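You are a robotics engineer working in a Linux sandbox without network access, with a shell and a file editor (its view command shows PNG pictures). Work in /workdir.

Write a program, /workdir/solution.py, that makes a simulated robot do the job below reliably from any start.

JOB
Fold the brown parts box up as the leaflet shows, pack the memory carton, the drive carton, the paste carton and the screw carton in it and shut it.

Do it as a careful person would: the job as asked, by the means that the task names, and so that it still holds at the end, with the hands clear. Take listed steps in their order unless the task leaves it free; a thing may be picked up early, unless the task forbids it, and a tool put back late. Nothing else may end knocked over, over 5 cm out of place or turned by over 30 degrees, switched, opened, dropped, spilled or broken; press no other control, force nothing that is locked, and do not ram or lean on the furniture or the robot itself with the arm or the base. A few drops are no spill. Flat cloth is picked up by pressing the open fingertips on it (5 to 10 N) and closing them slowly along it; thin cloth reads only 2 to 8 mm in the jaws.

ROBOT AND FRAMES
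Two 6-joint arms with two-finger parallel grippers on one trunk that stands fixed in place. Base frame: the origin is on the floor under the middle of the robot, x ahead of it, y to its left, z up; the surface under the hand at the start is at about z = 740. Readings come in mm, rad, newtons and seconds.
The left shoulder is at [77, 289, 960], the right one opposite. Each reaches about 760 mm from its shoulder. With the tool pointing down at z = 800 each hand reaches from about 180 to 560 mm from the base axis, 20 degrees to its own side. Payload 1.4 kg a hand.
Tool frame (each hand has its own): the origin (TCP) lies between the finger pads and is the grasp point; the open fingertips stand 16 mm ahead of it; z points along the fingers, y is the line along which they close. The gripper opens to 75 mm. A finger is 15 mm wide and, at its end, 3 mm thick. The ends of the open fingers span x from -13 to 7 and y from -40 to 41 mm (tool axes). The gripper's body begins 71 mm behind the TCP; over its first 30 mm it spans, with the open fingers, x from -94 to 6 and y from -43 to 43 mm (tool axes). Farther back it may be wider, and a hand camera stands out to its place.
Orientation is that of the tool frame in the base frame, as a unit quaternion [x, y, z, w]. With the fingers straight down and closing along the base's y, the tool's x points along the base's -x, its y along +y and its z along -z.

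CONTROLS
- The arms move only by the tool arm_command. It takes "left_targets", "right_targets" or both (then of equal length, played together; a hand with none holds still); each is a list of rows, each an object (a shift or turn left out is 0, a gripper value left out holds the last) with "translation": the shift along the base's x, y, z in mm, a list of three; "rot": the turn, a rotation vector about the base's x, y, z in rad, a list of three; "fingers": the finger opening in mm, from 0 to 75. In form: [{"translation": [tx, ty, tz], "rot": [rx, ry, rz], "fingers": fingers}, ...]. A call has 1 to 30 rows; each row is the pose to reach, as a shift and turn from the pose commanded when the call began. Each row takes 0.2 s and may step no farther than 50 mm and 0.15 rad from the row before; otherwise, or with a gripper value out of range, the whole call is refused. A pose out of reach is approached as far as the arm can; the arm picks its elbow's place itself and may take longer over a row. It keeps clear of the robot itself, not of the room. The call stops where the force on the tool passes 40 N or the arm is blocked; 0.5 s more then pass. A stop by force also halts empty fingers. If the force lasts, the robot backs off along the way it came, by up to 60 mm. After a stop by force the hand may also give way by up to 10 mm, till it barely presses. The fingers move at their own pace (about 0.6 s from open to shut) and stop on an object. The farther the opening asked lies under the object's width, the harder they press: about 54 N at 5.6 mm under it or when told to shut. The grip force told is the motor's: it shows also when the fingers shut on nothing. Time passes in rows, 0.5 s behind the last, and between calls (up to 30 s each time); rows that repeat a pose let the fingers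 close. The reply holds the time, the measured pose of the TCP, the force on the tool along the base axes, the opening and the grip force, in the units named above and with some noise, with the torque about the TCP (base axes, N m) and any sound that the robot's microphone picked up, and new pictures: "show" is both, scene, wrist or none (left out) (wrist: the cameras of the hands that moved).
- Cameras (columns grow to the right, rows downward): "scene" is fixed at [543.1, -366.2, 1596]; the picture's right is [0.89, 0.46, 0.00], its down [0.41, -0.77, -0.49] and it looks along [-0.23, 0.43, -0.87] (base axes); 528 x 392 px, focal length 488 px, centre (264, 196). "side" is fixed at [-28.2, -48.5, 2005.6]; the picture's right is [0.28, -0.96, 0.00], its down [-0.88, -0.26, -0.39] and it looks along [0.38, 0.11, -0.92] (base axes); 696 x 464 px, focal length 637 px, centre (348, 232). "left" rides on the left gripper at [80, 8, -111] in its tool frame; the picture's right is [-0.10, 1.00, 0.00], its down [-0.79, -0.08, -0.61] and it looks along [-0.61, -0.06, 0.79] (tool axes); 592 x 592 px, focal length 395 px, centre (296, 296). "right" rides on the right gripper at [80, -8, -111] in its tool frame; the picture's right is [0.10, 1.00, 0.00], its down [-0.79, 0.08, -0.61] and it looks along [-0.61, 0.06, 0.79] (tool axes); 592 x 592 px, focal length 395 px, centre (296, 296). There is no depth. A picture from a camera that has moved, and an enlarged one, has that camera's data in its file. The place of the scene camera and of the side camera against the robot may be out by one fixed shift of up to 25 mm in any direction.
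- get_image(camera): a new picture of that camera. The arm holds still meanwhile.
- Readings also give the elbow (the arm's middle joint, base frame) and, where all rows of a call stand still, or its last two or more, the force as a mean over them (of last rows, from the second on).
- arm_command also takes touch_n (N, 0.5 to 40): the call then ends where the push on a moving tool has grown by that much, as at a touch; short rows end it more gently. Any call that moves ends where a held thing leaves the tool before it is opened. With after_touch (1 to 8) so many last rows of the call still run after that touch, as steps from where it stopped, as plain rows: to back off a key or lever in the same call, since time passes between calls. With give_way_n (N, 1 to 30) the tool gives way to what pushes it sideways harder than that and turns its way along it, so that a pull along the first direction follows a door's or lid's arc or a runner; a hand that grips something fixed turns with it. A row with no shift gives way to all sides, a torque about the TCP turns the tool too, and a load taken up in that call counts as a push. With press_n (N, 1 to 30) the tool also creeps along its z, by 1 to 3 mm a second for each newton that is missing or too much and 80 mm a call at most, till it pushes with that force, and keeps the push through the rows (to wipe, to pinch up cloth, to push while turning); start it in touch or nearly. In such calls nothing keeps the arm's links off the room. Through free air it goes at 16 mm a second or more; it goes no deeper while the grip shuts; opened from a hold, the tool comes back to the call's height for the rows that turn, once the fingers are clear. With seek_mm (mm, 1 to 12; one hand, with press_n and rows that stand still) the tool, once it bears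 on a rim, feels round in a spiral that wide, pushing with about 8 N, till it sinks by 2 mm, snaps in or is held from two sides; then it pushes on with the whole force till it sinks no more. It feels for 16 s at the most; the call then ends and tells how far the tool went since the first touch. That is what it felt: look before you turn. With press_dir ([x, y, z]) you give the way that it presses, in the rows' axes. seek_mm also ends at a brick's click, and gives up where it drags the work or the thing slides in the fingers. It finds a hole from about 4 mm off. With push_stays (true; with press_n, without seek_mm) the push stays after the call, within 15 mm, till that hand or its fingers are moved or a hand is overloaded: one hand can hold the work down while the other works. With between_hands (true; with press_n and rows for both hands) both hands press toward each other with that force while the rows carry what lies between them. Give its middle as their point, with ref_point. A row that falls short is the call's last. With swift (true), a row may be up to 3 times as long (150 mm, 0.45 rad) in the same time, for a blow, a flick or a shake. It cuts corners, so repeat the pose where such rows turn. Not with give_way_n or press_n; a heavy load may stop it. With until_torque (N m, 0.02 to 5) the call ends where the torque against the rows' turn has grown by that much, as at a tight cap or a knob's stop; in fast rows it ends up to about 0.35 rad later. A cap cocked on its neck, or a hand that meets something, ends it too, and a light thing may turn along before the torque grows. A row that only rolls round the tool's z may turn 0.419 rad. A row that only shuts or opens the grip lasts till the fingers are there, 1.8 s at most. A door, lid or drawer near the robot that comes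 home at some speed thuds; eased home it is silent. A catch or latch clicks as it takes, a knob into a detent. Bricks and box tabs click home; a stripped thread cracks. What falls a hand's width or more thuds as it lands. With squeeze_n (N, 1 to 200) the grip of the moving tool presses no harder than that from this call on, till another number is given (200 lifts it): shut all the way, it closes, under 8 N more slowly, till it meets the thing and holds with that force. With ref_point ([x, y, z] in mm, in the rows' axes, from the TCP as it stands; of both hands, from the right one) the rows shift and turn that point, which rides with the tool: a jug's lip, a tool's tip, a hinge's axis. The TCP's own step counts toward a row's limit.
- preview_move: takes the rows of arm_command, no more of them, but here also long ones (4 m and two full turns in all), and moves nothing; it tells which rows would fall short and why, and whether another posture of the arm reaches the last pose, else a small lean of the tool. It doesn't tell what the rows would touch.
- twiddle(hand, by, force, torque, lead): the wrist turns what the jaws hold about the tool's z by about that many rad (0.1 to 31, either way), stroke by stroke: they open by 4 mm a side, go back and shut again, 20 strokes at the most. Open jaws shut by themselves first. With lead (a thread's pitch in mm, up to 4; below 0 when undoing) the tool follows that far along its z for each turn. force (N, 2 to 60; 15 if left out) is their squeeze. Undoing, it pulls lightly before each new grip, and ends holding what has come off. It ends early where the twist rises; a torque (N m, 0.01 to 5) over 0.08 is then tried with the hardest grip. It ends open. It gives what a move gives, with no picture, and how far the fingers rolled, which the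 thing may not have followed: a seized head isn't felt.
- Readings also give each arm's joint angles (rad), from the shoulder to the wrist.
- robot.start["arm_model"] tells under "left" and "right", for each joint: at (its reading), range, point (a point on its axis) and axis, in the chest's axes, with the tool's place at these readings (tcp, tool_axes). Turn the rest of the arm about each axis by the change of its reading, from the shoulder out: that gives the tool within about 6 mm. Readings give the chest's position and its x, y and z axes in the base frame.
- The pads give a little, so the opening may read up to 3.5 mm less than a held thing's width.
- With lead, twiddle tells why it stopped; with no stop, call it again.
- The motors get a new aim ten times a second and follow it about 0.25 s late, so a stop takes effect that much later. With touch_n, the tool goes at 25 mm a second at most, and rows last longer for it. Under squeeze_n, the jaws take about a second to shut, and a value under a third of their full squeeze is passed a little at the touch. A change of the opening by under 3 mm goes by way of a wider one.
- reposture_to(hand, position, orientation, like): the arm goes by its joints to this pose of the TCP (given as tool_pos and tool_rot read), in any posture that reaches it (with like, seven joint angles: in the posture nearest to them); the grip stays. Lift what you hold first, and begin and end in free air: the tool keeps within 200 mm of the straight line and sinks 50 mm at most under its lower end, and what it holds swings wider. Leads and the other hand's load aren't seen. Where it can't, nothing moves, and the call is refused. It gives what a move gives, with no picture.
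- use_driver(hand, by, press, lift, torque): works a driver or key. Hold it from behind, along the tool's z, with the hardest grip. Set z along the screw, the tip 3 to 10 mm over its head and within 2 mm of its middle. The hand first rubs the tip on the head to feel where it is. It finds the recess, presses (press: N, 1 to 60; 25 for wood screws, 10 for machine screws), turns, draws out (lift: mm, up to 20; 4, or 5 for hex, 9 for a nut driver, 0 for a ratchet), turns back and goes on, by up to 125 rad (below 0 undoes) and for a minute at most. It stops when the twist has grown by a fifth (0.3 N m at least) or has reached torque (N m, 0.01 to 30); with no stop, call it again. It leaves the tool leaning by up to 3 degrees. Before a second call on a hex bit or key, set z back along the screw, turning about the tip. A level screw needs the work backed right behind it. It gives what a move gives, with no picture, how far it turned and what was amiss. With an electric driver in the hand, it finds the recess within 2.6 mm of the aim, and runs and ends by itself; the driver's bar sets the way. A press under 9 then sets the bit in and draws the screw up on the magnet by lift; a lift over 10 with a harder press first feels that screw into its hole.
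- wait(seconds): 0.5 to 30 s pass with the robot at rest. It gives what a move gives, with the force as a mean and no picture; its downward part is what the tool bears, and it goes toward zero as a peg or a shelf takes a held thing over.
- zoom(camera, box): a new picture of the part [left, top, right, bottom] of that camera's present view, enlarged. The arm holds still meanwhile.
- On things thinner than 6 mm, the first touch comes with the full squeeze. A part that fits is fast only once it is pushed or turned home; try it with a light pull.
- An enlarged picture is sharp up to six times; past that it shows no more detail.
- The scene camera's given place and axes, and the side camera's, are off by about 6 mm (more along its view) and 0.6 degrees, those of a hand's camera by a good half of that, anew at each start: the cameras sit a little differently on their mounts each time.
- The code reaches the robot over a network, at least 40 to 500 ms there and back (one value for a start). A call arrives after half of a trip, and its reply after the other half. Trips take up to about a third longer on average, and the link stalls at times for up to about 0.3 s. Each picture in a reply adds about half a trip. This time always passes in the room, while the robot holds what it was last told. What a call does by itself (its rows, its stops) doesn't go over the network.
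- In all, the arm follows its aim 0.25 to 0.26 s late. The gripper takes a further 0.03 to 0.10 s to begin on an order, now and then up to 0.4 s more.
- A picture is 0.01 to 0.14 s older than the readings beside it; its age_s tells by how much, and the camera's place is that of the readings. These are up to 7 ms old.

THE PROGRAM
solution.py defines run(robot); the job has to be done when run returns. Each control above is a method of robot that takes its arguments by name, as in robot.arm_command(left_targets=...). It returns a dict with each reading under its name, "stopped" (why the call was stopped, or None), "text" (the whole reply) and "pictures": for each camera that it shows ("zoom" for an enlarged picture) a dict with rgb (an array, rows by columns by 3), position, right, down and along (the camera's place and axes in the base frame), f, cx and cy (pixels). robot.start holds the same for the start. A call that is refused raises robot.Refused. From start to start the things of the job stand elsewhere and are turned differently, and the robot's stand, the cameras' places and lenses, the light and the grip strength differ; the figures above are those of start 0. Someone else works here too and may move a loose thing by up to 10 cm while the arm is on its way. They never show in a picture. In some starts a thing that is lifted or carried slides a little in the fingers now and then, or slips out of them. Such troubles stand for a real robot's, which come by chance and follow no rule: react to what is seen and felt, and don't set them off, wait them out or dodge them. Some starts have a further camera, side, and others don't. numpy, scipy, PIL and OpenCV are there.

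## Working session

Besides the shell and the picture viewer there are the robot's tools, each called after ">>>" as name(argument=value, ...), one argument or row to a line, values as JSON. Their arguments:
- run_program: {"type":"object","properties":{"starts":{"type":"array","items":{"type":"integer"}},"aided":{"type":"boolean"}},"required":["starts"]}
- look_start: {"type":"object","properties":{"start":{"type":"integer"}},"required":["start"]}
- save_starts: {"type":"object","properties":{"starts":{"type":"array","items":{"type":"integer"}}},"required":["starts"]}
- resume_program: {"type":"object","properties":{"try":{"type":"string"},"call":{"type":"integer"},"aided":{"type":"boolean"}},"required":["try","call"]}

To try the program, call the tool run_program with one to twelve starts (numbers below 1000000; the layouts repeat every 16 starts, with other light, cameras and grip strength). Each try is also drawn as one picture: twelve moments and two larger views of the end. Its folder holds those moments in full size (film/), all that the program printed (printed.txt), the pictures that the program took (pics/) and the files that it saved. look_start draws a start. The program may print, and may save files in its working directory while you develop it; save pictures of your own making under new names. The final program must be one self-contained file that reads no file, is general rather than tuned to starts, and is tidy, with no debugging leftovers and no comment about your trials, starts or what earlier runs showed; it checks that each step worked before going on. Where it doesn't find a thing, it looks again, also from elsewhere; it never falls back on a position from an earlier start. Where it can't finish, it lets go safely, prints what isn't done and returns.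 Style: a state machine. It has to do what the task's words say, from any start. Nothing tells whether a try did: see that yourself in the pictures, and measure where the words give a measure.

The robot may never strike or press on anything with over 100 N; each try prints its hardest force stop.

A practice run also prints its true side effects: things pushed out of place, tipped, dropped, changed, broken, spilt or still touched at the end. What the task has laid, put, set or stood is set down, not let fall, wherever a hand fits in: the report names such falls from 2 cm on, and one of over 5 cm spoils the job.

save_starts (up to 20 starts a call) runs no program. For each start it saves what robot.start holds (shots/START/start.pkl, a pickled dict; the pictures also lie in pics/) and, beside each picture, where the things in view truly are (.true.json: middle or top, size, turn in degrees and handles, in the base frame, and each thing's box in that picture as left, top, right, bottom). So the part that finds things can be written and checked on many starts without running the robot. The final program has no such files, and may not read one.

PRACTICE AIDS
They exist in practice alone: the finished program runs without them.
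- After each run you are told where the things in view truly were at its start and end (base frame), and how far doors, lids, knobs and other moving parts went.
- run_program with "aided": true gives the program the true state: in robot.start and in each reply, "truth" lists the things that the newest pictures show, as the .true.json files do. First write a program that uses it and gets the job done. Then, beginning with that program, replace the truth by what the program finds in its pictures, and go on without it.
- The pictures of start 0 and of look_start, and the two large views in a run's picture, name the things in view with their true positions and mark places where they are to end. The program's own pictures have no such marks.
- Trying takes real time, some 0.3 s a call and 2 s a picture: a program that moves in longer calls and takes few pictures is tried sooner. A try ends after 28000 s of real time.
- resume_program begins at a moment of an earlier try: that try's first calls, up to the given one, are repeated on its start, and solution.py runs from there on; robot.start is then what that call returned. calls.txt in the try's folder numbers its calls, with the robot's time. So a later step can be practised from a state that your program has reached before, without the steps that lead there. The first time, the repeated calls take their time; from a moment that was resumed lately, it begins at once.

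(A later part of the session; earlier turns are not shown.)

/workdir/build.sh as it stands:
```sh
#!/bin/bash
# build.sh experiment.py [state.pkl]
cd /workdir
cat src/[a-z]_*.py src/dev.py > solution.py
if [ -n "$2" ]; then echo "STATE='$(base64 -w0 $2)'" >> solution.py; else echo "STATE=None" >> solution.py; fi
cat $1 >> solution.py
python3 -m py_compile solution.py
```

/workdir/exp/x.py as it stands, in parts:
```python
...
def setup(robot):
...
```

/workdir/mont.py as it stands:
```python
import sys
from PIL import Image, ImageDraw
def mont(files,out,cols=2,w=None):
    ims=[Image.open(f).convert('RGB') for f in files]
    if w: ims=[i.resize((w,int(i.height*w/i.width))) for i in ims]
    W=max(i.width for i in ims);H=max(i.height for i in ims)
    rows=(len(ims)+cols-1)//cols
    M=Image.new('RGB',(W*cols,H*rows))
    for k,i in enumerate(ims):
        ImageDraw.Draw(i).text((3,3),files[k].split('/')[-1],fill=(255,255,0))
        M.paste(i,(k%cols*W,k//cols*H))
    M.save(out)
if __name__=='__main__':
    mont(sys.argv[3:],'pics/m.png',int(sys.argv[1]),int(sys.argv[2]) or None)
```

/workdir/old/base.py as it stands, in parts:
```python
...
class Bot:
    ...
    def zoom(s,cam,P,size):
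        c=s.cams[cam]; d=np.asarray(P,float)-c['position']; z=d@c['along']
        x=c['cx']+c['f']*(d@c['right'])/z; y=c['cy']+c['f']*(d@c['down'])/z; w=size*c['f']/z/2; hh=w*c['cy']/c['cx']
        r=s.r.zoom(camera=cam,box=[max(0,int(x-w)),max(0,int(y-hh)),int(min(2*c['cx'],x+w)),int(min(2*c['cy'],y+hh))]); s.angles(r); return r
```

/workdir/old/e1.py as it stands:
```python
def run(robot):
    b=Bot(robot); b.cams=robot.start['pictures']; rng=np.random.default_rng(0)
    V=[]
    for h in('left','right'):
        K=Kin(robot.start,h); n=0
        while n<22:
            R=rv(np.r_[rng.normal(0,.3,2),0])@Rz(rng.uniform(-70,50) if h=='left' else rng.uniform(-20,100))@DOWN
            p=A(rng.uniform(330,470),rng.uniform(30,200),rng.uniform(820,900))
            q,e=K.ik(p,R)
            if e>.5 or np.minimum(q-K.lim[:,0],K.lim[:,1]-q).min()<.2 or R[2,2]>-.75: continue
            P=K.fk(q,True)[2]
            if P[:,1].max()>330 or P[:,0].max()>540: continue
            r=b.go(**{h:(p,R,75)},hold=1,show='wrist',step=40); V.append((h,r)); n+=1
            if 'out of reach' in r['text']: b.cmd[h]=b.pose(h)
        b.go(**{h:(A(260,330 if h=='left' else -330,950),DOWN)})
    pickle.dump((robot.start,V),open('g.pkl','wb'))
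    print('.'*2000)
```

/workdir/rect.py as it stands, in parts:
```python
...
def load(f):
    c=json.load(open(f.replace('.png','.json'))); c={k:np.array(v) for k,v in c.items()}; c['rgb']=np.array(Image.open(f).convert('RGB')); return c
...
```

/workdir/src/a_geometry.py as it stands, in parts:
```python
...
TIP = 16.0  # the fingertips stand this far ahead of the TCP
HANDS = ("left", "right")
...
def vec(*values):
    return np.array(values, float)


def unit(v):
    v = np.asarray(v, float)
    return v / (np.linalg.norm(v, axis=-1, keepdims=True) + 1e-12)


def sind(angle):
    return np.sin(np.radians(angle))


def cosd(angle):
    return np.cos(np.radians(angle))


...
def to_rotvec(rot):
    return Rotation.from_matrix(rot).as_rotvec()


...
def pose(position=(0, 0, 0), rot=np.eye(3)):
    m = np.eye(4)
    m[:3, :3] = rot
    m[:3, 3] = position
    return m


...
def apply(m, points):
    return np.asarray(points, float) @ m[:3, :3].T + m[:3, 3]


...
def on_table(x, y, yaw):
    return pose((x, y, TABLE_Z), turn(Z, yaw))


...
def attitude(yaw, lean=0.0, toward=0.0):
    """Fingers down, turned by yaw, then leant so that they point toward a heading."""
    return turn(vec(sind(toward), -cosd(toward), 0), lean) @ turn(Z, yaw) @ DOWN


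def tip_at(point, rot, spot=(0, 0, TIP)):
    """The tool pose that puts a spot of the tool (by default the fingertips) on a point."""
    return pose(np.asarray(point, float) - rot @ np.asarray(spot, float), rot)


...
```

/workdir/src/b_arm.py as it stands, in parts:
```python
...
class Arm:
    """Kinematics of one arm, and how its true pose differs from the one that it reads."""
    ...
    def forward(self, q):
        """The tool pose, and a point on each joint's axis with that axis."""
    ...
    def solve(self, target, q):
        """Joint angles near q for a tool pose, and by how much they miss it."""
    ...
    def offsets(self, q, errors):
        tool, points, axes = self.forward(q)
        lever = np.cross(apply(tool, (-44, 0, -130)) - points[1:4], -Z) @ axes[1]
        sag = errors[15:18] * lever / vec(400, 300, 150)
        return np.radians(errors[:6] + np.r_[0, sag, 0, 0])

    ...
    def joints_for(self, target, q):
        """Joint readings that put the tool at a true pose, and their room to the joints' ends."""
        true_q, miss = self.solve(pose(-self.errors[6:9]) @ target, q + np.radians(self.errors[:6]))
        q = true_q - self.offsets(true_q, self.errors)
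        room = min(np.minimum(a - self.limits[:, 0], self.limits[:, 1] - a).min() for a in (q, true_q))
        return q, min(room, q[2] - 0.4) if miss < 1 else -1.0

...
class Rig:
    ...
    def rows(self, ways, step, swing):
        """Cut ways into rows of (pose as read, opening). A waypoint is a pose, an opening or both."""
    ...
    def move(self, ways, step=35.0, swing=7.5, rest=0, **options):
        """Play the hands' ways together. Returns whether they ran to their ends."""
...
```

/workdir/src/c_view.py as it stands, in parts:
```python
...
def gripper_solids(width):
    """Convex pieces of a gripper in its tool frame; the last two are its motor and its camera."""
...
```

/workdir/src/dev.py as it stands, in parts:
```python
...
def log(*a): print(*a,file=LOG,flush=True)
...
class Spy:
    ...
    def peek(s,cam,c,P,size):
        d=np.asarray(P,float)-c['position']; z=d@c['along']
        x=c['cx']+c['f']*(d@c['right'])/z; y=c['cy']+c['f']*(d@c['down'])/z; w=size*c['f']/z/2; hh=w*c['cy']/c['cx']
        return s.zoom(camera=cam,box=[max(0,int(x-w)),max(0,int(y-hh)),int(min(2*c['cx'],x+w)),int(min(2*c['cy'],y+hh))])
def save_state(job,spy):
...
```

View /workdir/pics/m.png

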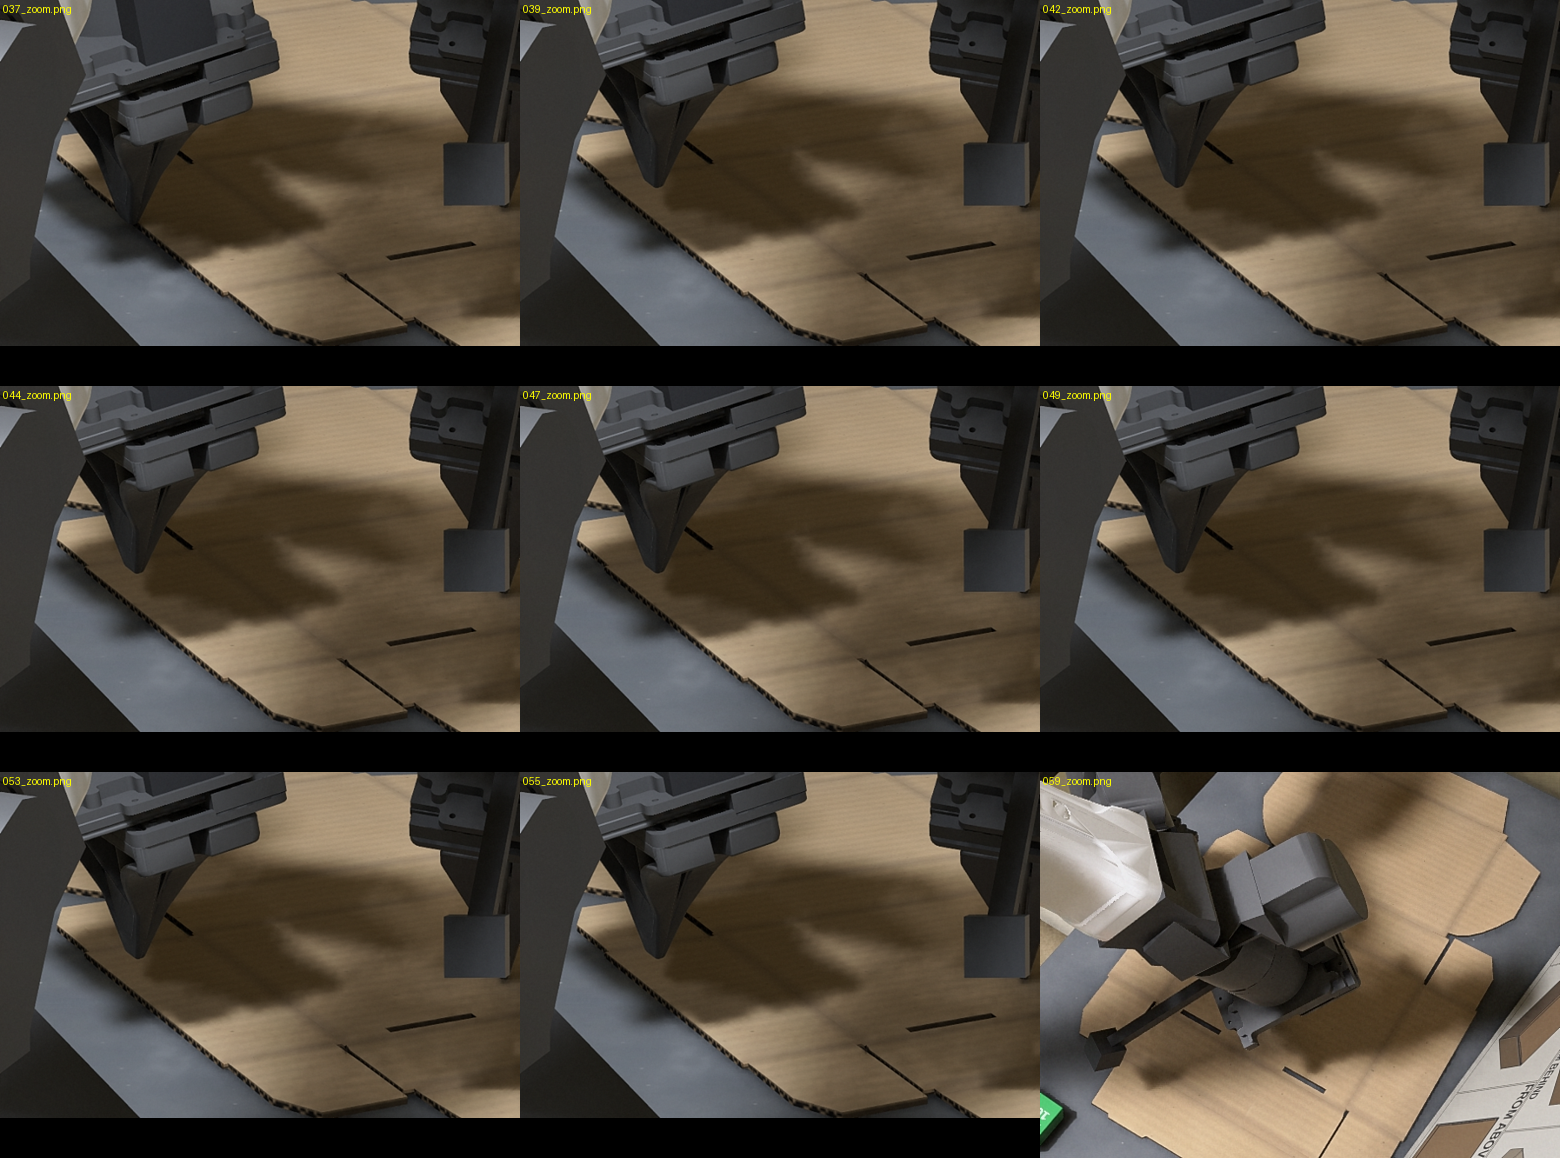

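```bash
cd /workdir; python3 - <<'EOF'
s=open('src/dev.py').read()
s=s.replace("        return s.zoom(camera=cam,box=[max(0,int(x-w)),max(0,int(y-hh)),int(min(2*c['cx'],x+w)),int(min(2*c['cy'],y+hh))])","        r=s.zoom(camera=cam,box=[max(0,int(x-w)),max(0,int(y-hh)),int(min(2*c['cx'],x+w)),int(min(2*c['cy'],y+hh))])\n        cv2.imwrite(f'p{s.n:03d}.jpg',r['pictures']['zoom']['rgb'][...,::-1]); return r")
open('src/dev.py','w').write(s)
EOF
cat > exp/e2.py <<'EOF'
def run(robot):
    j,spy=setup(robot); rig=j.rig; B=on_table(*j.place)
    T=lambda p,R,spot=(0,0,TIP):B@tip_at(p,R,spot)
    def peek(p=(0,0,20),s=420): spy.peek('scene',rig.scene,apply(B,p),s); 
    def side(p=(0,0,20),s=350): spy.peek('side',j.side,apply(B,p),s)
    rng=np.random.default_rng(0); D=[]
    def row(a,P): return dict(translation=(P[:3,3]-a.commanded[:3,3]).tolist(),rot=to_rotvec(P[:3,:3]@a.commanded[:3,:3].T).tolist())
    while len(D)<500:
        P={};d=unit(vec(rng.uniform(-1,1),1,0)); c=vec(rng.uniform(330,470),rng.uniform(0,120),830); ok=True
        for h,s in(('left',1),('right',-1)):
            a=rig.arms[h]; R=attitude(rng.uniform(-110,110)-s*35,rng.uniform(0,45),rng.uniform(-110,110)-s*60); z=rng.uniform(-30,30)
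            P[h]=[pose(c+s*d*k+[0,0,z],R) for k in np.arange(140,9,-5)]
            ok&=all(a.joints_for(p,a.q)[1]>.1 for p in P[h][::13])
        if not ok: continue
        r=robot.preview_move(**{h+'_targets':[row(rig.arms[h],p) for p in P[h]] for h in HANDS}); D.append((P,r['text']))
        if len(D)<4: log(r['text'][:600])
    pickle.dump(D,open('prev.pkl','wb'))
    RR=attitude(50,30,80)
    rig.move({'right':[(T((50,-40,60),RR),0),T((50,-40,-5),RR)]})
    RL=attitude(-90,10,-20)
    rig.move({'left':[(T((-150,50,50),RL),0),T((-150,50,-3),RL)]})
    rig.move({'left':[T((-130,50,-3),RL)]},step=5)
    side((-100,0,10),200)
    arc=lambda r,a:(-86.7-r*cosd(a),50,r*sind(a)-2)
    rig.move({'left':[T(arc(43,a),RL) for a in(10,20,30)]},step=4)
    side((-100,0,10),200)
    for top in(45,90,115):
        rig.move({'left':[T(arc(40,a),RL) for a in range(40,top+1,5)]},step=6)
        side((-100,0,10),200)
        rig.move({'left':[T(arc(40,a),RL) for a in range(top,4,-10)]+[T(arc(60,5),RL)]},step=10)
        side((-100,0,10),200)
        rig.move({'left':[T(arc(42,5),RL)]},step=10)
    spy.wait(seconds=20); peek()
EOF
cat exp/e1.py exp/e2.py > exp/x.py; ./build.sh exp/x.py runs/007_start4/state_24.pkl; cat > show.sh <<'EOF'
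#!/bin/bash
cd /workdir; R=${3:-$(ls -d runs/* | tail -1)}; cat $R/log.txt | cut -c1-220 | uniq; python3 mont.py ${1:-3} ${2:-480} $R/p[0-9]*.jpg
EOF
chmod +x show.sh
```

```text
(no output)
```

>>> resume_program(
  try="007_start4",
  call=24,
  aided=true,
)

```text
start 4: the program crashed; ended at 162 s after 500 calls; force stops 0; side effects: none; picture: runs/009_start4/film.png
truly, at the start (base frame, mm): brown parts box middle [432.0, 163.0, 741.0], turned 3.0 degrees; memory carton middle [314.0, -54.0, 749.0], turned 180.0 degrees; brown parts box inside top [432.0, 165.0, 743.0], turned 3.0 degrees; drive carton middle [576.0, -72.0, 749.0], turned 109.0 degrees; paste carton middle [497.0, -112.0, 750.0], turned -138.0 degrees; screw carton middle [299.0, -158.0, 750.0], turned -164.0 degrees; yellow tray middle [355.0, -280.0, 752.0], turned -90.0 degrees; brown parts box left front ear middle [326.0, 60.0, 741.0], turned to -0.0 degrees (shut 90.0, open 0.0); brown parts box left side middle [321.0, 158.0, 741.0], turned to 0.0 degrees (shut 90.0, open 0.0); brown parts box inner wall middle [439.0, 12.0, 741.0], turned to -0.0 degrees (shut 90.0, open 0.0); cracked fan middle [465.0, -285.0, 747.0], turned -82.0 degrees; brown parts box wall top middle [438.0, 39.0, 741.0], turned to -0.0 degrees (shut 90.0, open 0.0); thumb screw middle [333.0, -390.0, 789.0], turned -90.0 degrees; brown parts box left back ear middle [317.0, 253.0, 741.0], turned to 0.0 degrees (shut 90.0, open 0.0); brown parts box front wall middle [437.0, 67.0, 741.0], turned to -0.0 degrees (shut 90.0, open 0.0); thumb screw middle [417.0, -390.0, 789.0], turned -90.0 degrees
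truly, at the end (base frame, mm): brown parts box middle [432.0, 163.0, 741.0], turned 3.0 degrees; memory carton middle [314.0, -54.0, 749.0], turned 180.0 degrees; brown parts box inside top [432.0, 165.0, 743.0], turned 3.0 degrees; drive carton middle [576.0, -72.0, 749.0], turned 109.0 degrees; paste carton middle [497.0, -112.0, 750.0], turned -138.0 degrees; screw carton middle [299.0, -158.0, 750.0], turned -164.0 degrees; brown parts box left back ear middle [317.0, 253.0, 741.0], turned to 0.0 degrees (shut 90.0, open 0.0); brown parts box left lid wing middle [323.0, 348.0, 741.0], turned to 0.0 degrees (shut 90.0, open 0.0); yellow tray middle [355.0, -280.0, 752.0], turned -90.0 degrees; brown parts box left side middle [321.0, 158.0, 741.0], turned to 0.0 degrees (shut 90.0, open 0.0); brown parts box back wall middle [428.0, 259.0, 741.0], turned to -0.0 degrees (shut 90.0, open 0.0); brown parts box lid middle [423.0, 350.0, 741.0], turned to -0.0 degrees (shut 90.0, open 0.0); thumb screw middle [333.0, -390.0, 789.0], turned -90.0 degrees; brown parts box lid flap middle [419.0, 436.0, 741.0], turned to 0.0 degrees (shut 90.0, open 0.0); cracked fan middle [465.0, -285.0, 747.0], turned -82.0 degrees; brown parts box left front ear middle [326.0, 60.0, 741.0], turned to -0.0 degrees (shut 90.0, open 0.0)
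truly, parts that move: brown parts box left front ear turns from 90 (shut) to 0 (open) degrees: -0 at the start, -0 to -0 on the way, -0 at the end; brown parts box left side turns from 90 (shut) to 0 (open) degrees: 0 at the start, 0 to 0 on the way, 0 at the end; brown parts box inner wall turns from 90 (shut) to 0 (open) degrees: -0 at the start, -0 to -0 on the way, -0 at the end; brown parts box wall top turns from 90 (shut) to 0 (open) degrees: -0 at the start, -0 to -0 on the way, -0 at the end; brown parts box left back ear turns from 90 (shut) to 0 (open) degrees: 0 at the start, 0 to 0 on the way, 0 at the end; brown parts box front wall turns from 90 (shut) to 0 (open) degrees: -0 at the start, -0 to -0 on the way, -0 at the end; brown parts box left lid wing turns from 90 (shut) to 0 (open) degrees: 0 at the start, 0 to 0 on the way, 0 at the end; brown parts box back wall turns from 90 (shut) to 0 (open) degrees: -0 at the start, -0 to -0 on the way, -0 at the end
Traceback (most recent call last):
  File "solution.py", line 628, in run
    rig.move({'right':[(T((50,-40,60),RR),0),T((50,-40,-5),RR)]})
    ~~~~~~~~^^^^^^^^^^^^^^^^^^^^^^^^^^^^^^^^^^^^^^^^^^^^^^^^^^^^^
  File "solution.py", line 236, in move
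    rows = self.rows(ways, step, swing)
  File "solution.py", line 229, in rows
    raise Trouble(f"the {side} hand can't reach {np.round(target[:3, 3])}")
<run_path>.Trouble: the right hand can't reach [484. 124. 814.]
```

```bash
cd /workdir; ./show.sh
```

```text
left hand would fall short: row 4 (row 4: the arm would meet the other arm; short by 3.0 mm and 0.0 rad; no clear posture reaches the last pose from here; it does with the tool turned by [0.0, -0.489, -0.192] rad about t
right hand would fall short: row 1, 2, 3, 4 (row 1: the arm can't take that pose from this posture; short by 6.0 mm and 0.0 rad; another posture of the arm reaches the last pose)
every row is in reach
Traceback (most recent call last):
  File "/workdir/mont.py", line 14, in <module>
    mont(sys.argv[3:],'pics/m.png',int(sys.argv[1]),int(sys.argv[2]) or None)
    ~~~~^^^^^^^^^^^^^^^^^^^^^^^^^^^^^^^^^^^^^^^^^^^^^^^^^^^^^^^^^^^^^^^^^^^^^
  File "/workdir/mont.py", line 4, in mont
    ims=[Image.open(f).convert('RGB') for f in files]
         ~~~~~~~~~~^^^
    fp = builtins.open(filename, "rb")
FileNotFoundError: [Errno 2] No such file or directory: 'runs/009_start4/p[0-9]*.jpg'
```

View /workdir/pics/m.png

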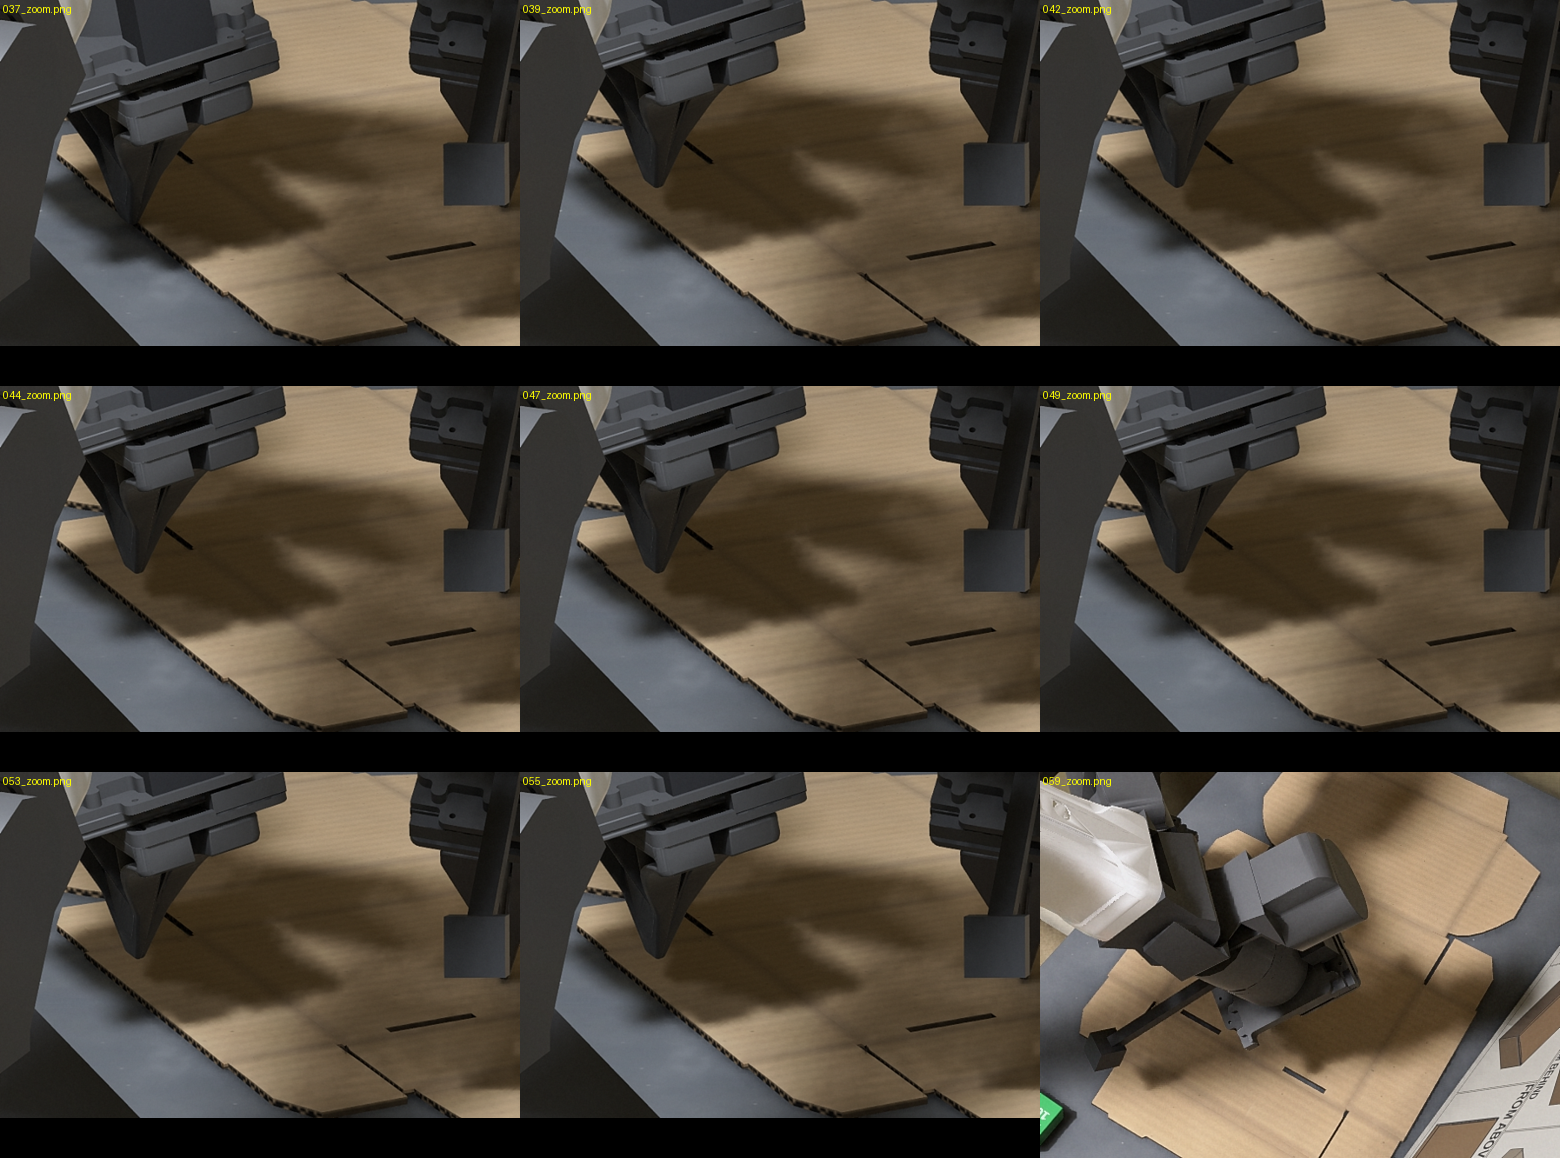

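```bash
cd /workdir; cat > lib.py <<'EOF'
import glob,pickle
for _f in sorted(glob.glob('/workdir/src/[a-z]_*.py')): exec(compile(open(_f).read(),_f,'exec'))
np.set_printoptions(precision=1, suppress=True, linewidth=200)
def start(i): return pickle.load(open(f'/workdir/shots/{i}/start.pkl','rb'))
EOF
cat > an.py <<'EOF'
from lib import *
import re
from scipy.optimize import nnls
D=pickle.load(open('runs/009_start4/prev.pkl','rb')); st=start(4); arms={h:Arm(h,st) for h in HANDS}
def cyl(a,b,r):
    z=unit(b-a);x=unit(np.cross(z,[.3,.5,.8]));y=np.cross(z,x);t=np.arange(12)*30
    c=r*(cosd(t)[:,None]*x+sind(t)[:,None]*y); return np.r_[a+c,b+c]
def solids(a,q,w):
    T,P,Xs=a.forward(q); g=gripper_solids(w)
    S={'f1':apply(T,np.concatenate(g[:4])),'f2':apply(T,np.concatenate(g[4:8])),'body':apply(T,g[9]),
     'mot':cyl(apply(T,(-44.5,0,-82)),apply(T,(-44.5,0,-190)),29),'j5':cyl(P[4]-5*Xs[4],P[4]+55*Xs[4],32),'j4':cyl(P[3]-35*Xs[3],P[3]+35*Xs[3],31),
     'br':np.r_[cyl(P[4]-5*Xs[4],P[4]+20*Xs[4],30),cyl(P[3]-30*Xs[3],P[3]+30*Xs[3],25)],'fore':cyl(P[2],P[3],33)}
    S['cam']=cyl(apply(T,(-15,0,-112)),apply(T,(95,0,-118)),12)
    return S
def dist(A,B):
    M=np.r_[np.c_[A.T,-B.T],[np.r_[np.ones(len(A)),np.zeros(len(B))]*1e4],[np.r_[np.zeros(len(A)),np.ones(len(B))]*1e4]]; c=A.mean(0); M[:3,:len(A)]-=c[:,None]; M[:3,len(A):]+=c[:,None]
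    return nnls(M,vec(0,0,0,1e4,1e4))[1]
if __name__=='__main__':
  import collections; out=collections.defaultdict(list); cams=[]
  for P,t in D:
    m=re.search(r'row (\d+) \(row \d+: the arm would meet the other',t)
    if not m or int(m[1])<2 or "can't take" in t or 'joint' in t: continue
    k=int(m[1])-2
    S={h:solids(arms[h],arms[h].solve(P[h][k],arms[h].home)[0],75) for h in HANDS}
    d=sorted((dist(A,B),a,b) for a,A in S['left'].items() for b,B in S['right'].items())
    cams.append([x[0] for x in d if 'cam' in x][0])
    d=[x for x in d if 'cam' not in x]
    out[d[0][1:]].append(round(d[0][0]))
  for k,v in sorted(out.items()): print(k,sorted(v))
  print(np.sort(cams)[:30])
EOF
python3 an.py
```

```text
('body', 'body') [0, 0, 0, 0, 0, 0, 0, 0, 0, 0, 0, 0, 0, 0, 0, 0, 0, 0, 0, 0, 0, 0, 0, 0, 0, 0, 0, 0, 0, 0, 0, 0, 0, 0, 0, 12]
('body', 'f1') [0, 0, 0, 0, 0, 0, 8, 11, 20, 22, 29, 57]
('body', 'f2') [0, 0, 0, 0, 0, 0, 0, 0, 0, 14, 54]
('body', 'j5') [0, 13]
('f1', 'body') [0, 0, 0, 0, 0, 0, 0, 0, 0, 0, 0, 0, 5, 9, 11, 13, 25, 35, 38]
('f1', 'f1') [0, 0, 5, 6, 7, 14, 17, 22, 23]
('f1', 'f2') [0, 0, 0, 0, 0, 0, 0, 0, 54, 61]
('f1', 'mot') [0]
('f2', 'body') [0, 0, 0, 2, 10, 11, 12, 13]
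('f2', 'f1') [7, 33]
('f2', 'f2') [0, 0, 0, 0, 38]
('f2', 'j5') [5]
('j4', 'j4') [6]
('j5', 'body') [2, 6, 8]
('j5', 'br') [15]
('j5', 'f2') [6, 9]
('j5', 'j4') [7, 12, 13, 16]
('j5', 'j5') [0, 2, 4, 11, 22, 24, 42]
('mot', 'body') [44]
('mot', 'f1') [43, 44]
[0.  0.  0.  0.  0.  0.  0.  0.  0.  0.  0.  0.  0.  0.  0.  0.  0.  0.  0.  0.  0.  0.  0.  0.  0.  0.  0.  0.  3.  3.1]
```

```bash
cd /workdir; cat > an2.py <<'EOF'
from an import *
import collections
for excl in (('f1','f2','body'),('f1','f2','body','mot')):
  out=collections.defaultdict(list); free=[]
  for P,t in D:
    m=re.search(r'(\w+) hand would fall short: row (\d+) \(row \d+: the arm would meet the other',t)
    if 'every row' in t: k=-1
    elif not m or int(m[2])<2 or "can't take" in t or 'joint' in t: continue
    else: k=int(m[2])-2
    S={h:solids(arms[h],arms[h].solve(P[h][k],arms[h].home)[0],75) for h in HANDS}
    d=sorted((dist(A,B),*sorted((a,b))) for a,A in S['left'].items() for b,B in S['right'].items() if 'cam' not in (a,b) and not(a in excl and b in excl))
    (free if k<0 else out[d[0][1:]]).append(round(d[0][0]))
  for k,v in sorted(out.items()): print(k,sorted(v))
  print('free',sorted(free)[:30],'\n')
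EOF
python3 an2.py
```

```text
('body', 'j5') [0, 2, 6, 8, 11, 13, 22, 45, 47, 53, 87, 106]
('body', 'mot') [0, 0, 0, 0, 0, 0, 0, 0, 0, 0, 0, 0, 0, 0, 0, 0, 0, 0, 0, 0, 5, 9, 21, 24, 33, 37, 44, 45, 48, 56]
('br', 'fore') [0]
('br', 'j5') [15]
('f1', 'j5') [11]
('f1', 'mot') [0, 0, 0, 0, 0, 0, 0, 0, 0, 0, 0, 0, 0, 2, 3, 5, 8, 8, 12, 16, 22, 26, 31, 32, 33, 36, 36, 41, 43, 44, 44, 47, 47, 51, 52, 56]
('f2', 'j5') [5, 6, 9]
('f2', 'mot') [0, 0, 0, 0, 0, 0, 11, 13, 13, 16, 20, 21, 23, 35, 35, 37, 40, 82]
('fore', 'j4') [60]
('j4', 'j4') [6]
('j4', 'j5') [7, 12, 13, 13, 14, 14, 15, 16, 61, 62, 65]
('j5', 'j5') [0, 0, 1, 1, 2, 2, 3, 4, 4, 5, 6, 6, 11, 12, 12, 16, 22, 24, 42, 43, 50]
('j5', 'mot') [13]
free [0, 0, 0, 0, 0, 0, 0, 0, 0, 0, 0, 0, 0, 0, 0, 0, 0, 0, 0, 0, 0, 0, 0, 0, 0, 0, 0, 0, 0, 0] 

('body', 'br') [46]
('body', 'j5') [0, 2, 6, 8, 11, 11, 13, 18, 18, 21, 22, 23, 28, 30, 30, 32, 38, 39, 44, 45, 45, 46, 47, 47, 47, 50, 50, 52, 53, 56, 64, 74, 87, 98, 106]
('br', 'fore') [0, 16]
('br', 'j5') [0, 7, 15]
('f1', 'j5') [3, 5, 8, 11, 14, 15, 18, 21, 29, 36, 43]
('f2', 'j5') [5, 6, 9, 27, 32, 35, 45, 50, 51, 51]
('fore', 'j4') [60]
('fore', 'j5') [42]
('j4', 'j4') [6]
('j4', 'j5') [7, 12, 12, 12, 13, 13, 14, 14, 14, 15, 16, 36, 42, 55, 60, 60, 61, 61, 62, 62, 62, 64, 65, 67]
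('j5', 'j5') [0, 0, 0, 1, 1, 2, 2, 2, 3, 4, 4, 5, 6, 6, 8, 8, 11, 11, 12, 12, 16, 17, 21, 22, 22, 23, 24, 29, 29, 32, 39, 42, 43, 43, 45, 47, 48, 48, 49, 50, 50]
('j5', 'mot') [13, 44, 44, 47, 48, 48, 54]
free [0, 0, 0, 0, 0, 0, 0, 0, 0, 0, 0, 0, 0, 0, 0, 0, 0, 0, 0, 0, 0, 0, 0, 0, 0, 0, 0, 0, 0, 0] 
```

```bash
cd /workdir; cat > an2.py <<'EOF'
from an import *
import collections
print(collections.Counter(re.sub(r'[-\d., ]+',' ',t)[:70] for P,t in D).most_common(8))
C={h:pickle.load(open('runs/007_start4/state_24.pkl','rb'))[0][2]['rig'][2]['arms'][h][2]['commanded'] for h in HANDS}
for hyp in ('cur','last','same'):
  out=collections.defaultdict(list); free=[]
  for P,t in D:
    m=re.search(r'(\w+) hand would fall short: row (\d+) \(row \d+: the arm would meet the other',t)
    if not m or int(m[2])<2 or "can't take" in t or 'joint' in t: continue
    else: k=int(m[2])-2
    S={h:solids(arms[h],arms[h].solve(P[h][k] if h==m[1] or hyp=='same' else C[h] if hyp=='cur' else P[h][-1],arms[h].home)[0],75) for h in HANDS}
    d=sorted((dist(A,B),*sorted((a,b))) for a,A in S['left'].items() for b,B in S['right'].items() if 'cam' not in (a,b))
    out[m[1]].append(round(d[0][0]))
  for k,v in sorted(out.items()): print(hyp,k,len(v),np.percentile(v,[0,10,25,50,75,90,100]))
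EOF
python3 an2.py
```

```text
[('every row is in reach', 336), ('left hand would fall short: row (row : the arm would meet the other ar', 106), ('right hand would fall short: row (row : the arm would meet the other a', 37), ('right hand would fall short: row (row : joint at its end ( is at the s', 9), ("left hand would fall short: row (row : the arm would meet the robot's ", 5), ("right hand would fall short: row (row : the arm can't take that pose f", 4), ("right hand would fall short: row (row : the arm would meet the robot's", 3)]
cur left 101 [ 48.  75. 104. 136. 177. 205. 266.]
cur right 36 [ 35.  101.5 143.5 164.  192.8 209.  251. ]
last left 101 [ 0.  0.  0.  0.  0.  0. 12.]
last right 36 [0. 0. 0. 0. 0. 0. 0.]
same left 101 [ 0.  0.  0.  0. 12. 29. 57.]
same right 36 [ 0.   0.   0.   0.   7.2 22.5 61. ]
```

```bash
cd /workdir; cat > an2.py <<'EOF'
from an import *
import collections
for excl in (('f1','f2','body','cam'),('f1','f2','body','mot','cam')):
  out=collections.defaultdict(list); free=[]
  for P,t in D:
    m=re.search(r'(\w+) hand would fall short: row (\d+) \(row \d+: the arm would meet the other',t)
    if 'every row' in t: k=-1
    elif not m or int(m[2])<2 or "can't take" in t or 'joint' in t: continue
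    else: k=int(m[2])-2
    S={h:solids(arms[h],arms[h].solve(P[h][k],arms[h].home)[0],75) for h in HANDS}
    d=sorted((dist(A,B),*sorted((a,b))) for a,A in S['left'].items() for b,B in S['right'].items() if not(a in excl or b in excl))
    (free if k<0 else out[d[0][1:]]).append(round(d[0][0]))
  for k,v in sorted(out.items()): print(k,sorted(v))
  print('free',np.percentile(free,[0,2,5,10,20,50]),'\n')
print([re.search(r'row [\d, ]+',t)[0][4:] for P,t in D if 'other arm' in t][:60])
EOF
python3 an2.py
```

```text
('br', 'fore') [0, 16]
('br', 'j4') [64]
('br', 'j5') [0, 7, 15, 33, 39]
('fore', 'j4') [60]
('fore', 'j5') [42]
('j4', 'j4') [6, 55]
('j4', 'j5') [7, 12, 12, 12, 13, 13, 14, 14, 14, 15, 15, 16, 26, 28, 34, 36, 42, 54, 55, 57, 59, 60, 60, 61, 61, 62, 62, 62, 64, 65, 65, 65, 67, 77]
('j5', 'j5') [0, 0, 0, 1, 1, 2, 2, 2, 3, 4, 4, 5, 6, 6, 8, 8, 11, 11, 12, 12, 16, 17, 20, 21, 22, 22, 23, 24, 29, 29, 34, 35, 39, 42, 43, 43, 45, 45, 46, 47, 48, 48, 49, 50, 50, 50, 50, 101]
('j5', 'mot') [10, 13, 28, 29, 33, 40, 42, 44, 44, 44, 47, 47, 47, 47, 47, 48, 50, 54, 63, 65, 75, 83, 115, 128]
('mot', 'mot') [26, 28, 30, 31, 31, 32, 32, 33, 35, 38, 38, 39, 44, 45, 50, 50, 55, 57, 58]
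free [0. 0. 0. 0. 0. 0.] 

('br', 'fore') [0, 16]
('br', 'j4') [64]
('br', 'j5') [0, 7, 15, 33, 39, 55, 61, 62, 84]
('fore', 'j4') [57, 60]
('fore', 'j5') [42]
('j4', 'j4') [6, 55, 64, 71, 126]
('j4', 'j5') [7, 12, 12, 12, 13, 13, 14, 14, 14, 15, 15, 16, 26, 28, 34, 36, 42, 52, 53, 54, 55, 57, 59, 59, 60, 60, 60, 60, 61, 61, 62, 62, 62, 64, 65, 65, 65, 65, 65, 67, 73, 77, 96, 129, 133]
('j5', 'j5') [0, 0, 0, 1, 1, 2, 2, 2, 3, 4, 4, 5, 6, 6, 8, 8, 11, 11, 12, 12, 14, 16, 17, 19, 20, 21, 22, 22, 23, 24, 29, 29, 31, 32, 32, 34, 35, 39, 42, 42, 43, 43, 44, 45, 45, 45, 45, 46, 46, 46, 47, 47, 47, 48, 48, 48, 49, 49, 50, 50, 50, 50, 50, 53, 57, 74, 75, 81, 82, 83, 91, 101]
free [0. 0. 0. 0. 0. 0.] 

['4 ', '5 ', '10 ', '18 ', '21 ', '23 ', '15 ', '11 ', '9 ', '27 ', '19 ', '4, 24 ', '12 ', '27 ', '23 ', '17 ', '25 ', '27 ', '24 ', '17 ', '11 ', '11 ', '23 ', '9, 27 ', '16 ', '21 ', '24, 27 ', '26, 27 ', '24 ', '21 ', '27 ', '15 ', '21 ', '25 ', '17 ', '9 ', '24 ', '14 ', '20 ', '21 ', '15 ', '18 ', '12 ', '24 ', '24 ', '14 ', '25 ', '16 ', '25 ', '10 ', '5 ', '20 ', '21 ', '19 ', '17 ', '21 ', '16 ', '13 ', '19 ', '24 ']
```

```bash
cd /workdir; cat > exp/e2.py <<'EOF'
def run(robot):
    j,spy=setup(robot); rig=j.rig; B=on_table(*j.place)
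    T=lambda p,R,spot=(0,0,TIP):B@tip_at(p,R,spot)
    def peek(p=(0,0,20),s=420): spy.peek('scene',rig.scene,apply(B,p),s); 
    def side(p=(0,0,20),s=350): spy.peek('side',j.side,apply(B,p),s)
    RR=attitude(50,40,70)
    rig.move({'right':[(T((30,-50,60),RR),0),T((30,-50,-5),RR)]})
    RL=attitude(-90,10,-20)
    rig.move({'left':[(T((-150,50,50),RL),0),T((-150,50,-3),RL)]})
    rig.move({'left':[T((-128,50,-3),RL)]},step=5)
    side((-100,0,10),200)
    arc=lambda r,a:(-86.7-r*cosd(a),50,r*sind(a)-2)
    rig.move({'left':[T(arc(41,a),RL) for a in(10,20,30)]},step=4)
    side((-100,0,10),200)
    for top in(45,90,115):
        rig.move({'left':[T(arc(40,a),RL) for a in range(40,top+1,5)]},step=6)
        side((-100,0,10),200)
        rig.move({'left':[T(arc(40,a),RL) for a in range(top,4,-10)]+[T(arc(60,5),RL)]},step=10)
        side((-100,0,10),200)
        rig.move({'left':[T(arc(42,5),RL)]},step=10)
    spy.wait(seconds=20); peek()
    rig.move({h:[pose((0,0,100))@rig.arms[h].aim] for h in HANDS})
    rng=np.random.default_rng(0); D=[]; rig.robot=robot
    while len(D)<90:
        P={};d=unit(vec(rng.uniform(-.7,.7),1,0)); c=vec(rng.uniform(330,420),rng.uniform(-30,30),860); ok=True
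        for h,s in(('left',1),('right',-1)):
            a=rig.arms[h]; R=attitude(rng.uniform(-100,100)-s*35,rng.uniform(0,40),rng.uniform(-110,110)-s*60); z=rng.uniform(-20,20)
            P[h]=[pose(c+s*d*k+[0,0,z],R) for k in (190,60,-40)]
        h='left' if len(D)%2 else 'right'; o='right' if len(D)%2 else 'left'
        try: rig.rows({h:P[h],o:P[o][:2]},45,8)
        except Trouble: continue
        rig.heard=''
        ok=rig.move({g:[(P[g][0],75*(len(D)//2%2))] for g in HANDS},step=45) and rig.move({o:[P[o][1]]}) and rig.move({h:[P[h][2]]},step=10)
        D.append(({g:(rig.arms[g].q,rig.arms[g].width) for g in HANDS},rig.heard))
        try: rig.move({g:[pose((0,s*100,0))@rig.arms[g].aim] for g,s in(('left',1),('right',-1))})
        except Trouble: pass
    pickle.dump(D,open('prev.pkl','wb'))
EOF
cat exp/e1.py exp/e2.py > exp/x.py; ./build.sh exp/x.py runs/007_start4/state_24.pkl
```

```text
(no output)
```

>>> resume_program(
  try="007_start4",
  call=24,
  aided=true,
)

```text
start 4: the program ran to its end; ended at 968 s after 367 calls; force stops 0; side effects: none; picture: runs/010_start4/film.png
truly, at the start (base frame, mm): brown parts box middle [432.0, 163.0, 741.0], turned 3.0 degrees; memory carton middle [314.0, -54.0, 749.0], turned 180.0 degrees; brown parts box inside top [432.0, 165.0, 743.0], turned 3.0 degrees; drive carton middle [576.0, -72.0, 749.0], turned 109.0 degrees; paste carton middle [497.0, -112.0, 750.0], turned -138.0 degrees; screw carton middle [299.0, -158.0, 750.0], turned -164.0 degrees; yellow tray middle [355.0, -280.0, 752.0], turned -90.0 degrees; brown parts box left front ear middle [326.0, 60.0, 741.0], turned to -0.0 degrees (shut 90.0, open 0.0); brown parts box left side middle [321.0, 158.0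, 741.0], turned to 0.0 degrees (shut 90.0, open 0.0); brown parts box inner wall middle [439.0, 12.0, 741.0], turned to -0.0 degrees (shut 90.0, open 0.0); cracked fan middle [465.0, -285.0, 747.0], turned -82.0 degrees; brown parts box wall top middle [438.0, 39.0, 741.0], turned to -0.0 degrees (shut 90.0, open 0.0); thumb screw middle [333.0, -390.0, 789.0], turned -90.0 degrees; brown parts box left back ear middle [317.0, 253.0, 741.0], turned to 0.0 degrees (shut 90.0, open 0.0); brown parts box front wall middle [437.0, 67.0, 741.0], turned to -0.0 degrees (shut 90.0, open 0.0); thumb screw middle [417.0, -390.0, 789.0], turned -90.0 degrees
truly, at the end (base frame, mm): brown parts box middle [436.0, 168.0, 741.0], turned 2.0 degrees; memory carton middle [314.0, -54.0, 749.0], turned 180.0 degrees; brown parts box inside top [436.0, 170.0, 743.0], turned 2.0 degrees; drive carton middle [576.0, -72.0, 749.0], turned 109.0 degrees; paste carton middle [497.0, -112.0, 750.0], turned -138.0 degrees; screw carton middle [299.0, -158.0, 750.0], turned -164.0 degrees; brown parts box front wall middle [440.0, 72.0, 742.0], turned to 0.0 degrees (shut 90.0, open 0.0); brown parts box wall top middle [441.0, 44.0, 742.0], turned to -0.0 degrees (shut 90.0, open 0.0); brown parts box inner wall middle [442.0, 16.0, 742.0], turned to -0.0 degrees (shut 90.0, open 0.0); brown parts box left front ear middle [329.0, 66.0, 742.0], turned to 0.0 degrees (shut 90.0, open 0.0); yellow tray middle [355.0, -280.0, 752.0], turned -90.0 degrees; brown parts box left side middle [325.0, 163.0, 742.0], turned to 0.0 degrees (shut 90.0, open 0.0); brown parts box right front ear middle [551.0, 75.0, 742.0], turned to 0.0 degrees (shut 90.0, open 0.0); cracked fan middle [465.0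, -285.0, 747.0], turned -82.0 degrees; brown parts box right side middle [547.0, 173.0, 742.0], turned to 0.0 degrees (shut 90.0, open 0.0); brown parts box back wall middle [432.0, 264.0, 742.0], turned to 0.0 degrees (shut 90.0, open 0.0)
truly, parts that move: brown parts box left front ear turns from 90 (shut) to 0 (open) degrees: -0 at the start, -0 to -0 on the way, 0 at the end; brown parts box left side turns from 90 (shut) to 0 (open) degrees: 0 at the start, 0 to 0 on the way, 0 at the end; brown parts box inner wall turns from 90 (shut) to 0 (open) degrees: -0 at the start, -0 to -0 on the way, -0 at the end; brown parts box wall top turns from 90 (shut) to 0 (open) degrees: -0 at the start, -0 to -0 on the way, -0 at the end; brown parts box left back ear turns from 90 (shut) to 0 (open) degrees: 0 at the start, 0 to 0.1 on the way, 0 at the end; brown parts box front wall turns from 90 (shut) to 0 (open) degrees: -0 at the start, -0 to -0 on the way, 0 at the end; brown parts box left lid wing turns from 90 (shut) to 0 (open) degrees: 0 at the start, 0 to 0 on the way, 0 at the end; brown parts box back wall turns from 90 (shut) to 0 (open) degrees: -0 at the start, -0 to -0 on the way, 0 at the end
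```

```bash
cd /workdir; ./show.sh; cat > an2.py <<'EOF'
from an import *
import collections
D=pickle.load(open('runs/010_start4/prev.pkl','rb'))
E={h:pickle.load(open('runs/007_start4/state_24.pkl','rb'))[0][2]['rig'][2]['arms'][h][2]['errors'] for h in HANDS}
for true in(0,1):
  out=collections.defaultdict(list)
  for Q,t in D:
    why='meet' if 'meet the other' in t else 'stop' if 'stopped in' in t else 'reach' if 'out of reach' in t else 'free'
    S={h:{k:v+true*E[h][6:9] for k,v in solids(arms[h],Q[h][0]+true*arms[h].offsets(Q[h][0],E[h]),Q[h][1]).items()} for h in HANDS}
    d=sorted((dist(A,B),*sorted((a,b))) for a,A in S['left'].items() for b,B in S['right'].items())
    c=[x for x in d if 'cam' in x][0][0]; d=[x for x in d if 'cam' not in x]
    out[(why,*d[0][1:])].append(f'{d[0][0]:.0f}'+('c' if c<3 else ''))
  for k,v in sorted(out.items()): print(true,*k,*v)
EOF
python3 an2.py
```

```text
  #25 48s r tip[ 34.6 -48.7   2.8] lag[4.4 1.2 7.9] F[-6 -6  9] g0.0
  #26 51s l tip[-149.7   50.7   -2.2] lag[0.3 0.6 0.9] F[1 0 2] g0.0
  #27 53s l tip[-134.3   51.    -4.2] lag[-6.1  0.7 -0.5] F[-5 -1  6] g0.0
  #28 T FW=0 LS=0 LB=0 WT=-0 RF=0 IW=-0 RS=0 LF=0 BW=-0 LW=0 ([434.0, 167.0, 741.0], 3.0, 0)
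  #29 56s l tip[-123.9   49.    16.5] lag[-1.6 -0.9 -2. ] F[ 0 -1 -2] g0.0
  #30 T FW=0 LS=-0 LB=0 WT=-0 RF=0 IW=-0 RS=0 BW=-0 LF=0 LW=0 ([436.0, 167.0, 741.0], 2.0, 0)
  #31 57s l tip[-116.1   51.1   23.5] lag[-1.2  1.  -2.8] F[-1  0 -3] g0.0
  #32 T FW=0 LS=-0 LB=0 WT=-0 RF=0 IW=-0 RS=0 BW=-0 LF=0 LW=0 ([436.0, 167.0, 741.0], 2.0, 0)
  #33 60s l tip[-147.4   49.9    2.7] lag[-0.9 -0.1 -0.4] F[ 3  0 -1] g0.0
  #34 T FW=0 LS=-0 LB=0 WT=-0 RF=0 IW=-0 RS=0 LF=0 LW=0 BW=-0 ([436.0, 167.0, 741.0], 2.0, 0)
  #35 61s l tip[-128.6   50.5    1. ] lag[-0.2  0.4 -0.7] F[-3  2  1] g0.0
  #36 65s l tip[-87.5  49.   37.8] lag[-0.8 -1.  -0.3] F[-4  0  1] g0.0
  #37 T FW=0 WT=-0 LS=0 LB=0 RF=0 IW=-0 RS=0 BW=-0 LF=0 LW=0 ([436.0, 167.0, 741.0], 2.0, 0)
  #38 68s l tip[-146.7   51.5    2. ] lag[-0.3  1.4 -1.2] F[ 3  0 -2] g0.0
  #39 T FW=0 LS=0 LB=0 WT=-0 RF=0 IW=-0 RS=0 LF=0 LW=0 BW=0 ([436.0, 168.0, 741.0], 2.0, 0)
  #40 70s l tip[-129.6   50.8    0. ] lag[-1.2  0.7 -1.6] F[-3  0  1] g0.0
  #41 75s l tip[-71.1  51.3  33.8] lag[-1.3  1.1 -0.3] F[-1 -1  2] g0.0
  #42 T FW=0 WT=-0 LS=0 LB=0 RF=0 IW=-0 RS=0 BW=0 LF=0 LW=0 ([436.0, 168.0, 741.0], 2.0, 0)
  #43 78s l tip[-145.8   51.4    2.2] lag[ 0.6  1.3 -0.9] F[ 3  0 -2] g0.0
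  #44 T FW=0 LS=0 LB=0 WT=-0 RF=0 IW=-0 RS=0 LF=0 LW=0 BW=0 ([436.0, 168.0, 741.0], 2.0, 0)
  #45 80s l tip[-128.8   50.5    0.5] lag[-0.4  0.4 -1.1] F[-2  0  2] g0.0
  #47 T FW=0 LS=0 LB=0 WT=-0 RF=0 IW=-0 RS=0 LF=0 BW=0 LW=0 ([436.0, 168.0, 741.0], 2.0, 0)
  #48 103s l tip[-127.1   49.9  100.2] lag[ 1.4 -0.  -1.5] F[ 0  1 -3] g0.0
  #48 103s r tip[ 29.4 -52.1  92.8] lag[-0.3 -2.1 -2.2] F[-1 -1 -2] g0.0
0 free body body 0 2
0 free body f1 0c 0
0 free body f2 0
0 free f1 f1 0
0 free f1 f2 18 5 0
0 free j5 j5 4
0 meet body body 0c 0 0 0 33 0 3 22c 56 0 44 0 33c 0 6 0 46 0 26 4
0 meet body f1 42 13 0 37 0 28 0c 0 8
0 meet body f2 4 6 14 0 15 8 21 18 0 0 4 0
0 meet body j5 0 22 1 1 2 11 26c
0 meet body mot 50
0 meet f1 f1 12c 0 13c 0 18
0 meet f1 f2 0 9c 18 5 0 7 6 15c 1 7 14 3
0 meet f2 f2 0 0c 14c
0 meet fore j4 0
0 meet j5 j5 40c 6 6c 0 5 101
0 meet j5 mot 1
0 reach body f1 19c
0 reach f1 f2 207
0 stop body body 9
1 free body body 0c 0 0 0 0 0c
1 free f1 f2 14 0 0
1 free f2 f2 0
1 meet body body 0c 0 0c 0 0 0 0 17 0 0 0 40 0 0 25 0 0c 0 0 0 0 0 2 0
1 meet body f1 16 4c 12 35c 0 0c 0
1 meet body f2 0 0 0c 4 0 0 0 0 0 0 0 0 0 5c
1 meet body j5 0 20 19 18 23 3 46c
1 meet body mot 35
1 meet br fore 0
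1 meet br j5 0 5c 0 0c
1 meet f1 f1 2 9 2
1 meet f1 f2 0 11 8 0 0 12c 0 0 89
1 meet f2 f2 0c
1 meet j5 j5 28c 25 6 4c 0 27
1 reach body f1 0c
1 reach f1 f2 196
1 stop body body 0
```

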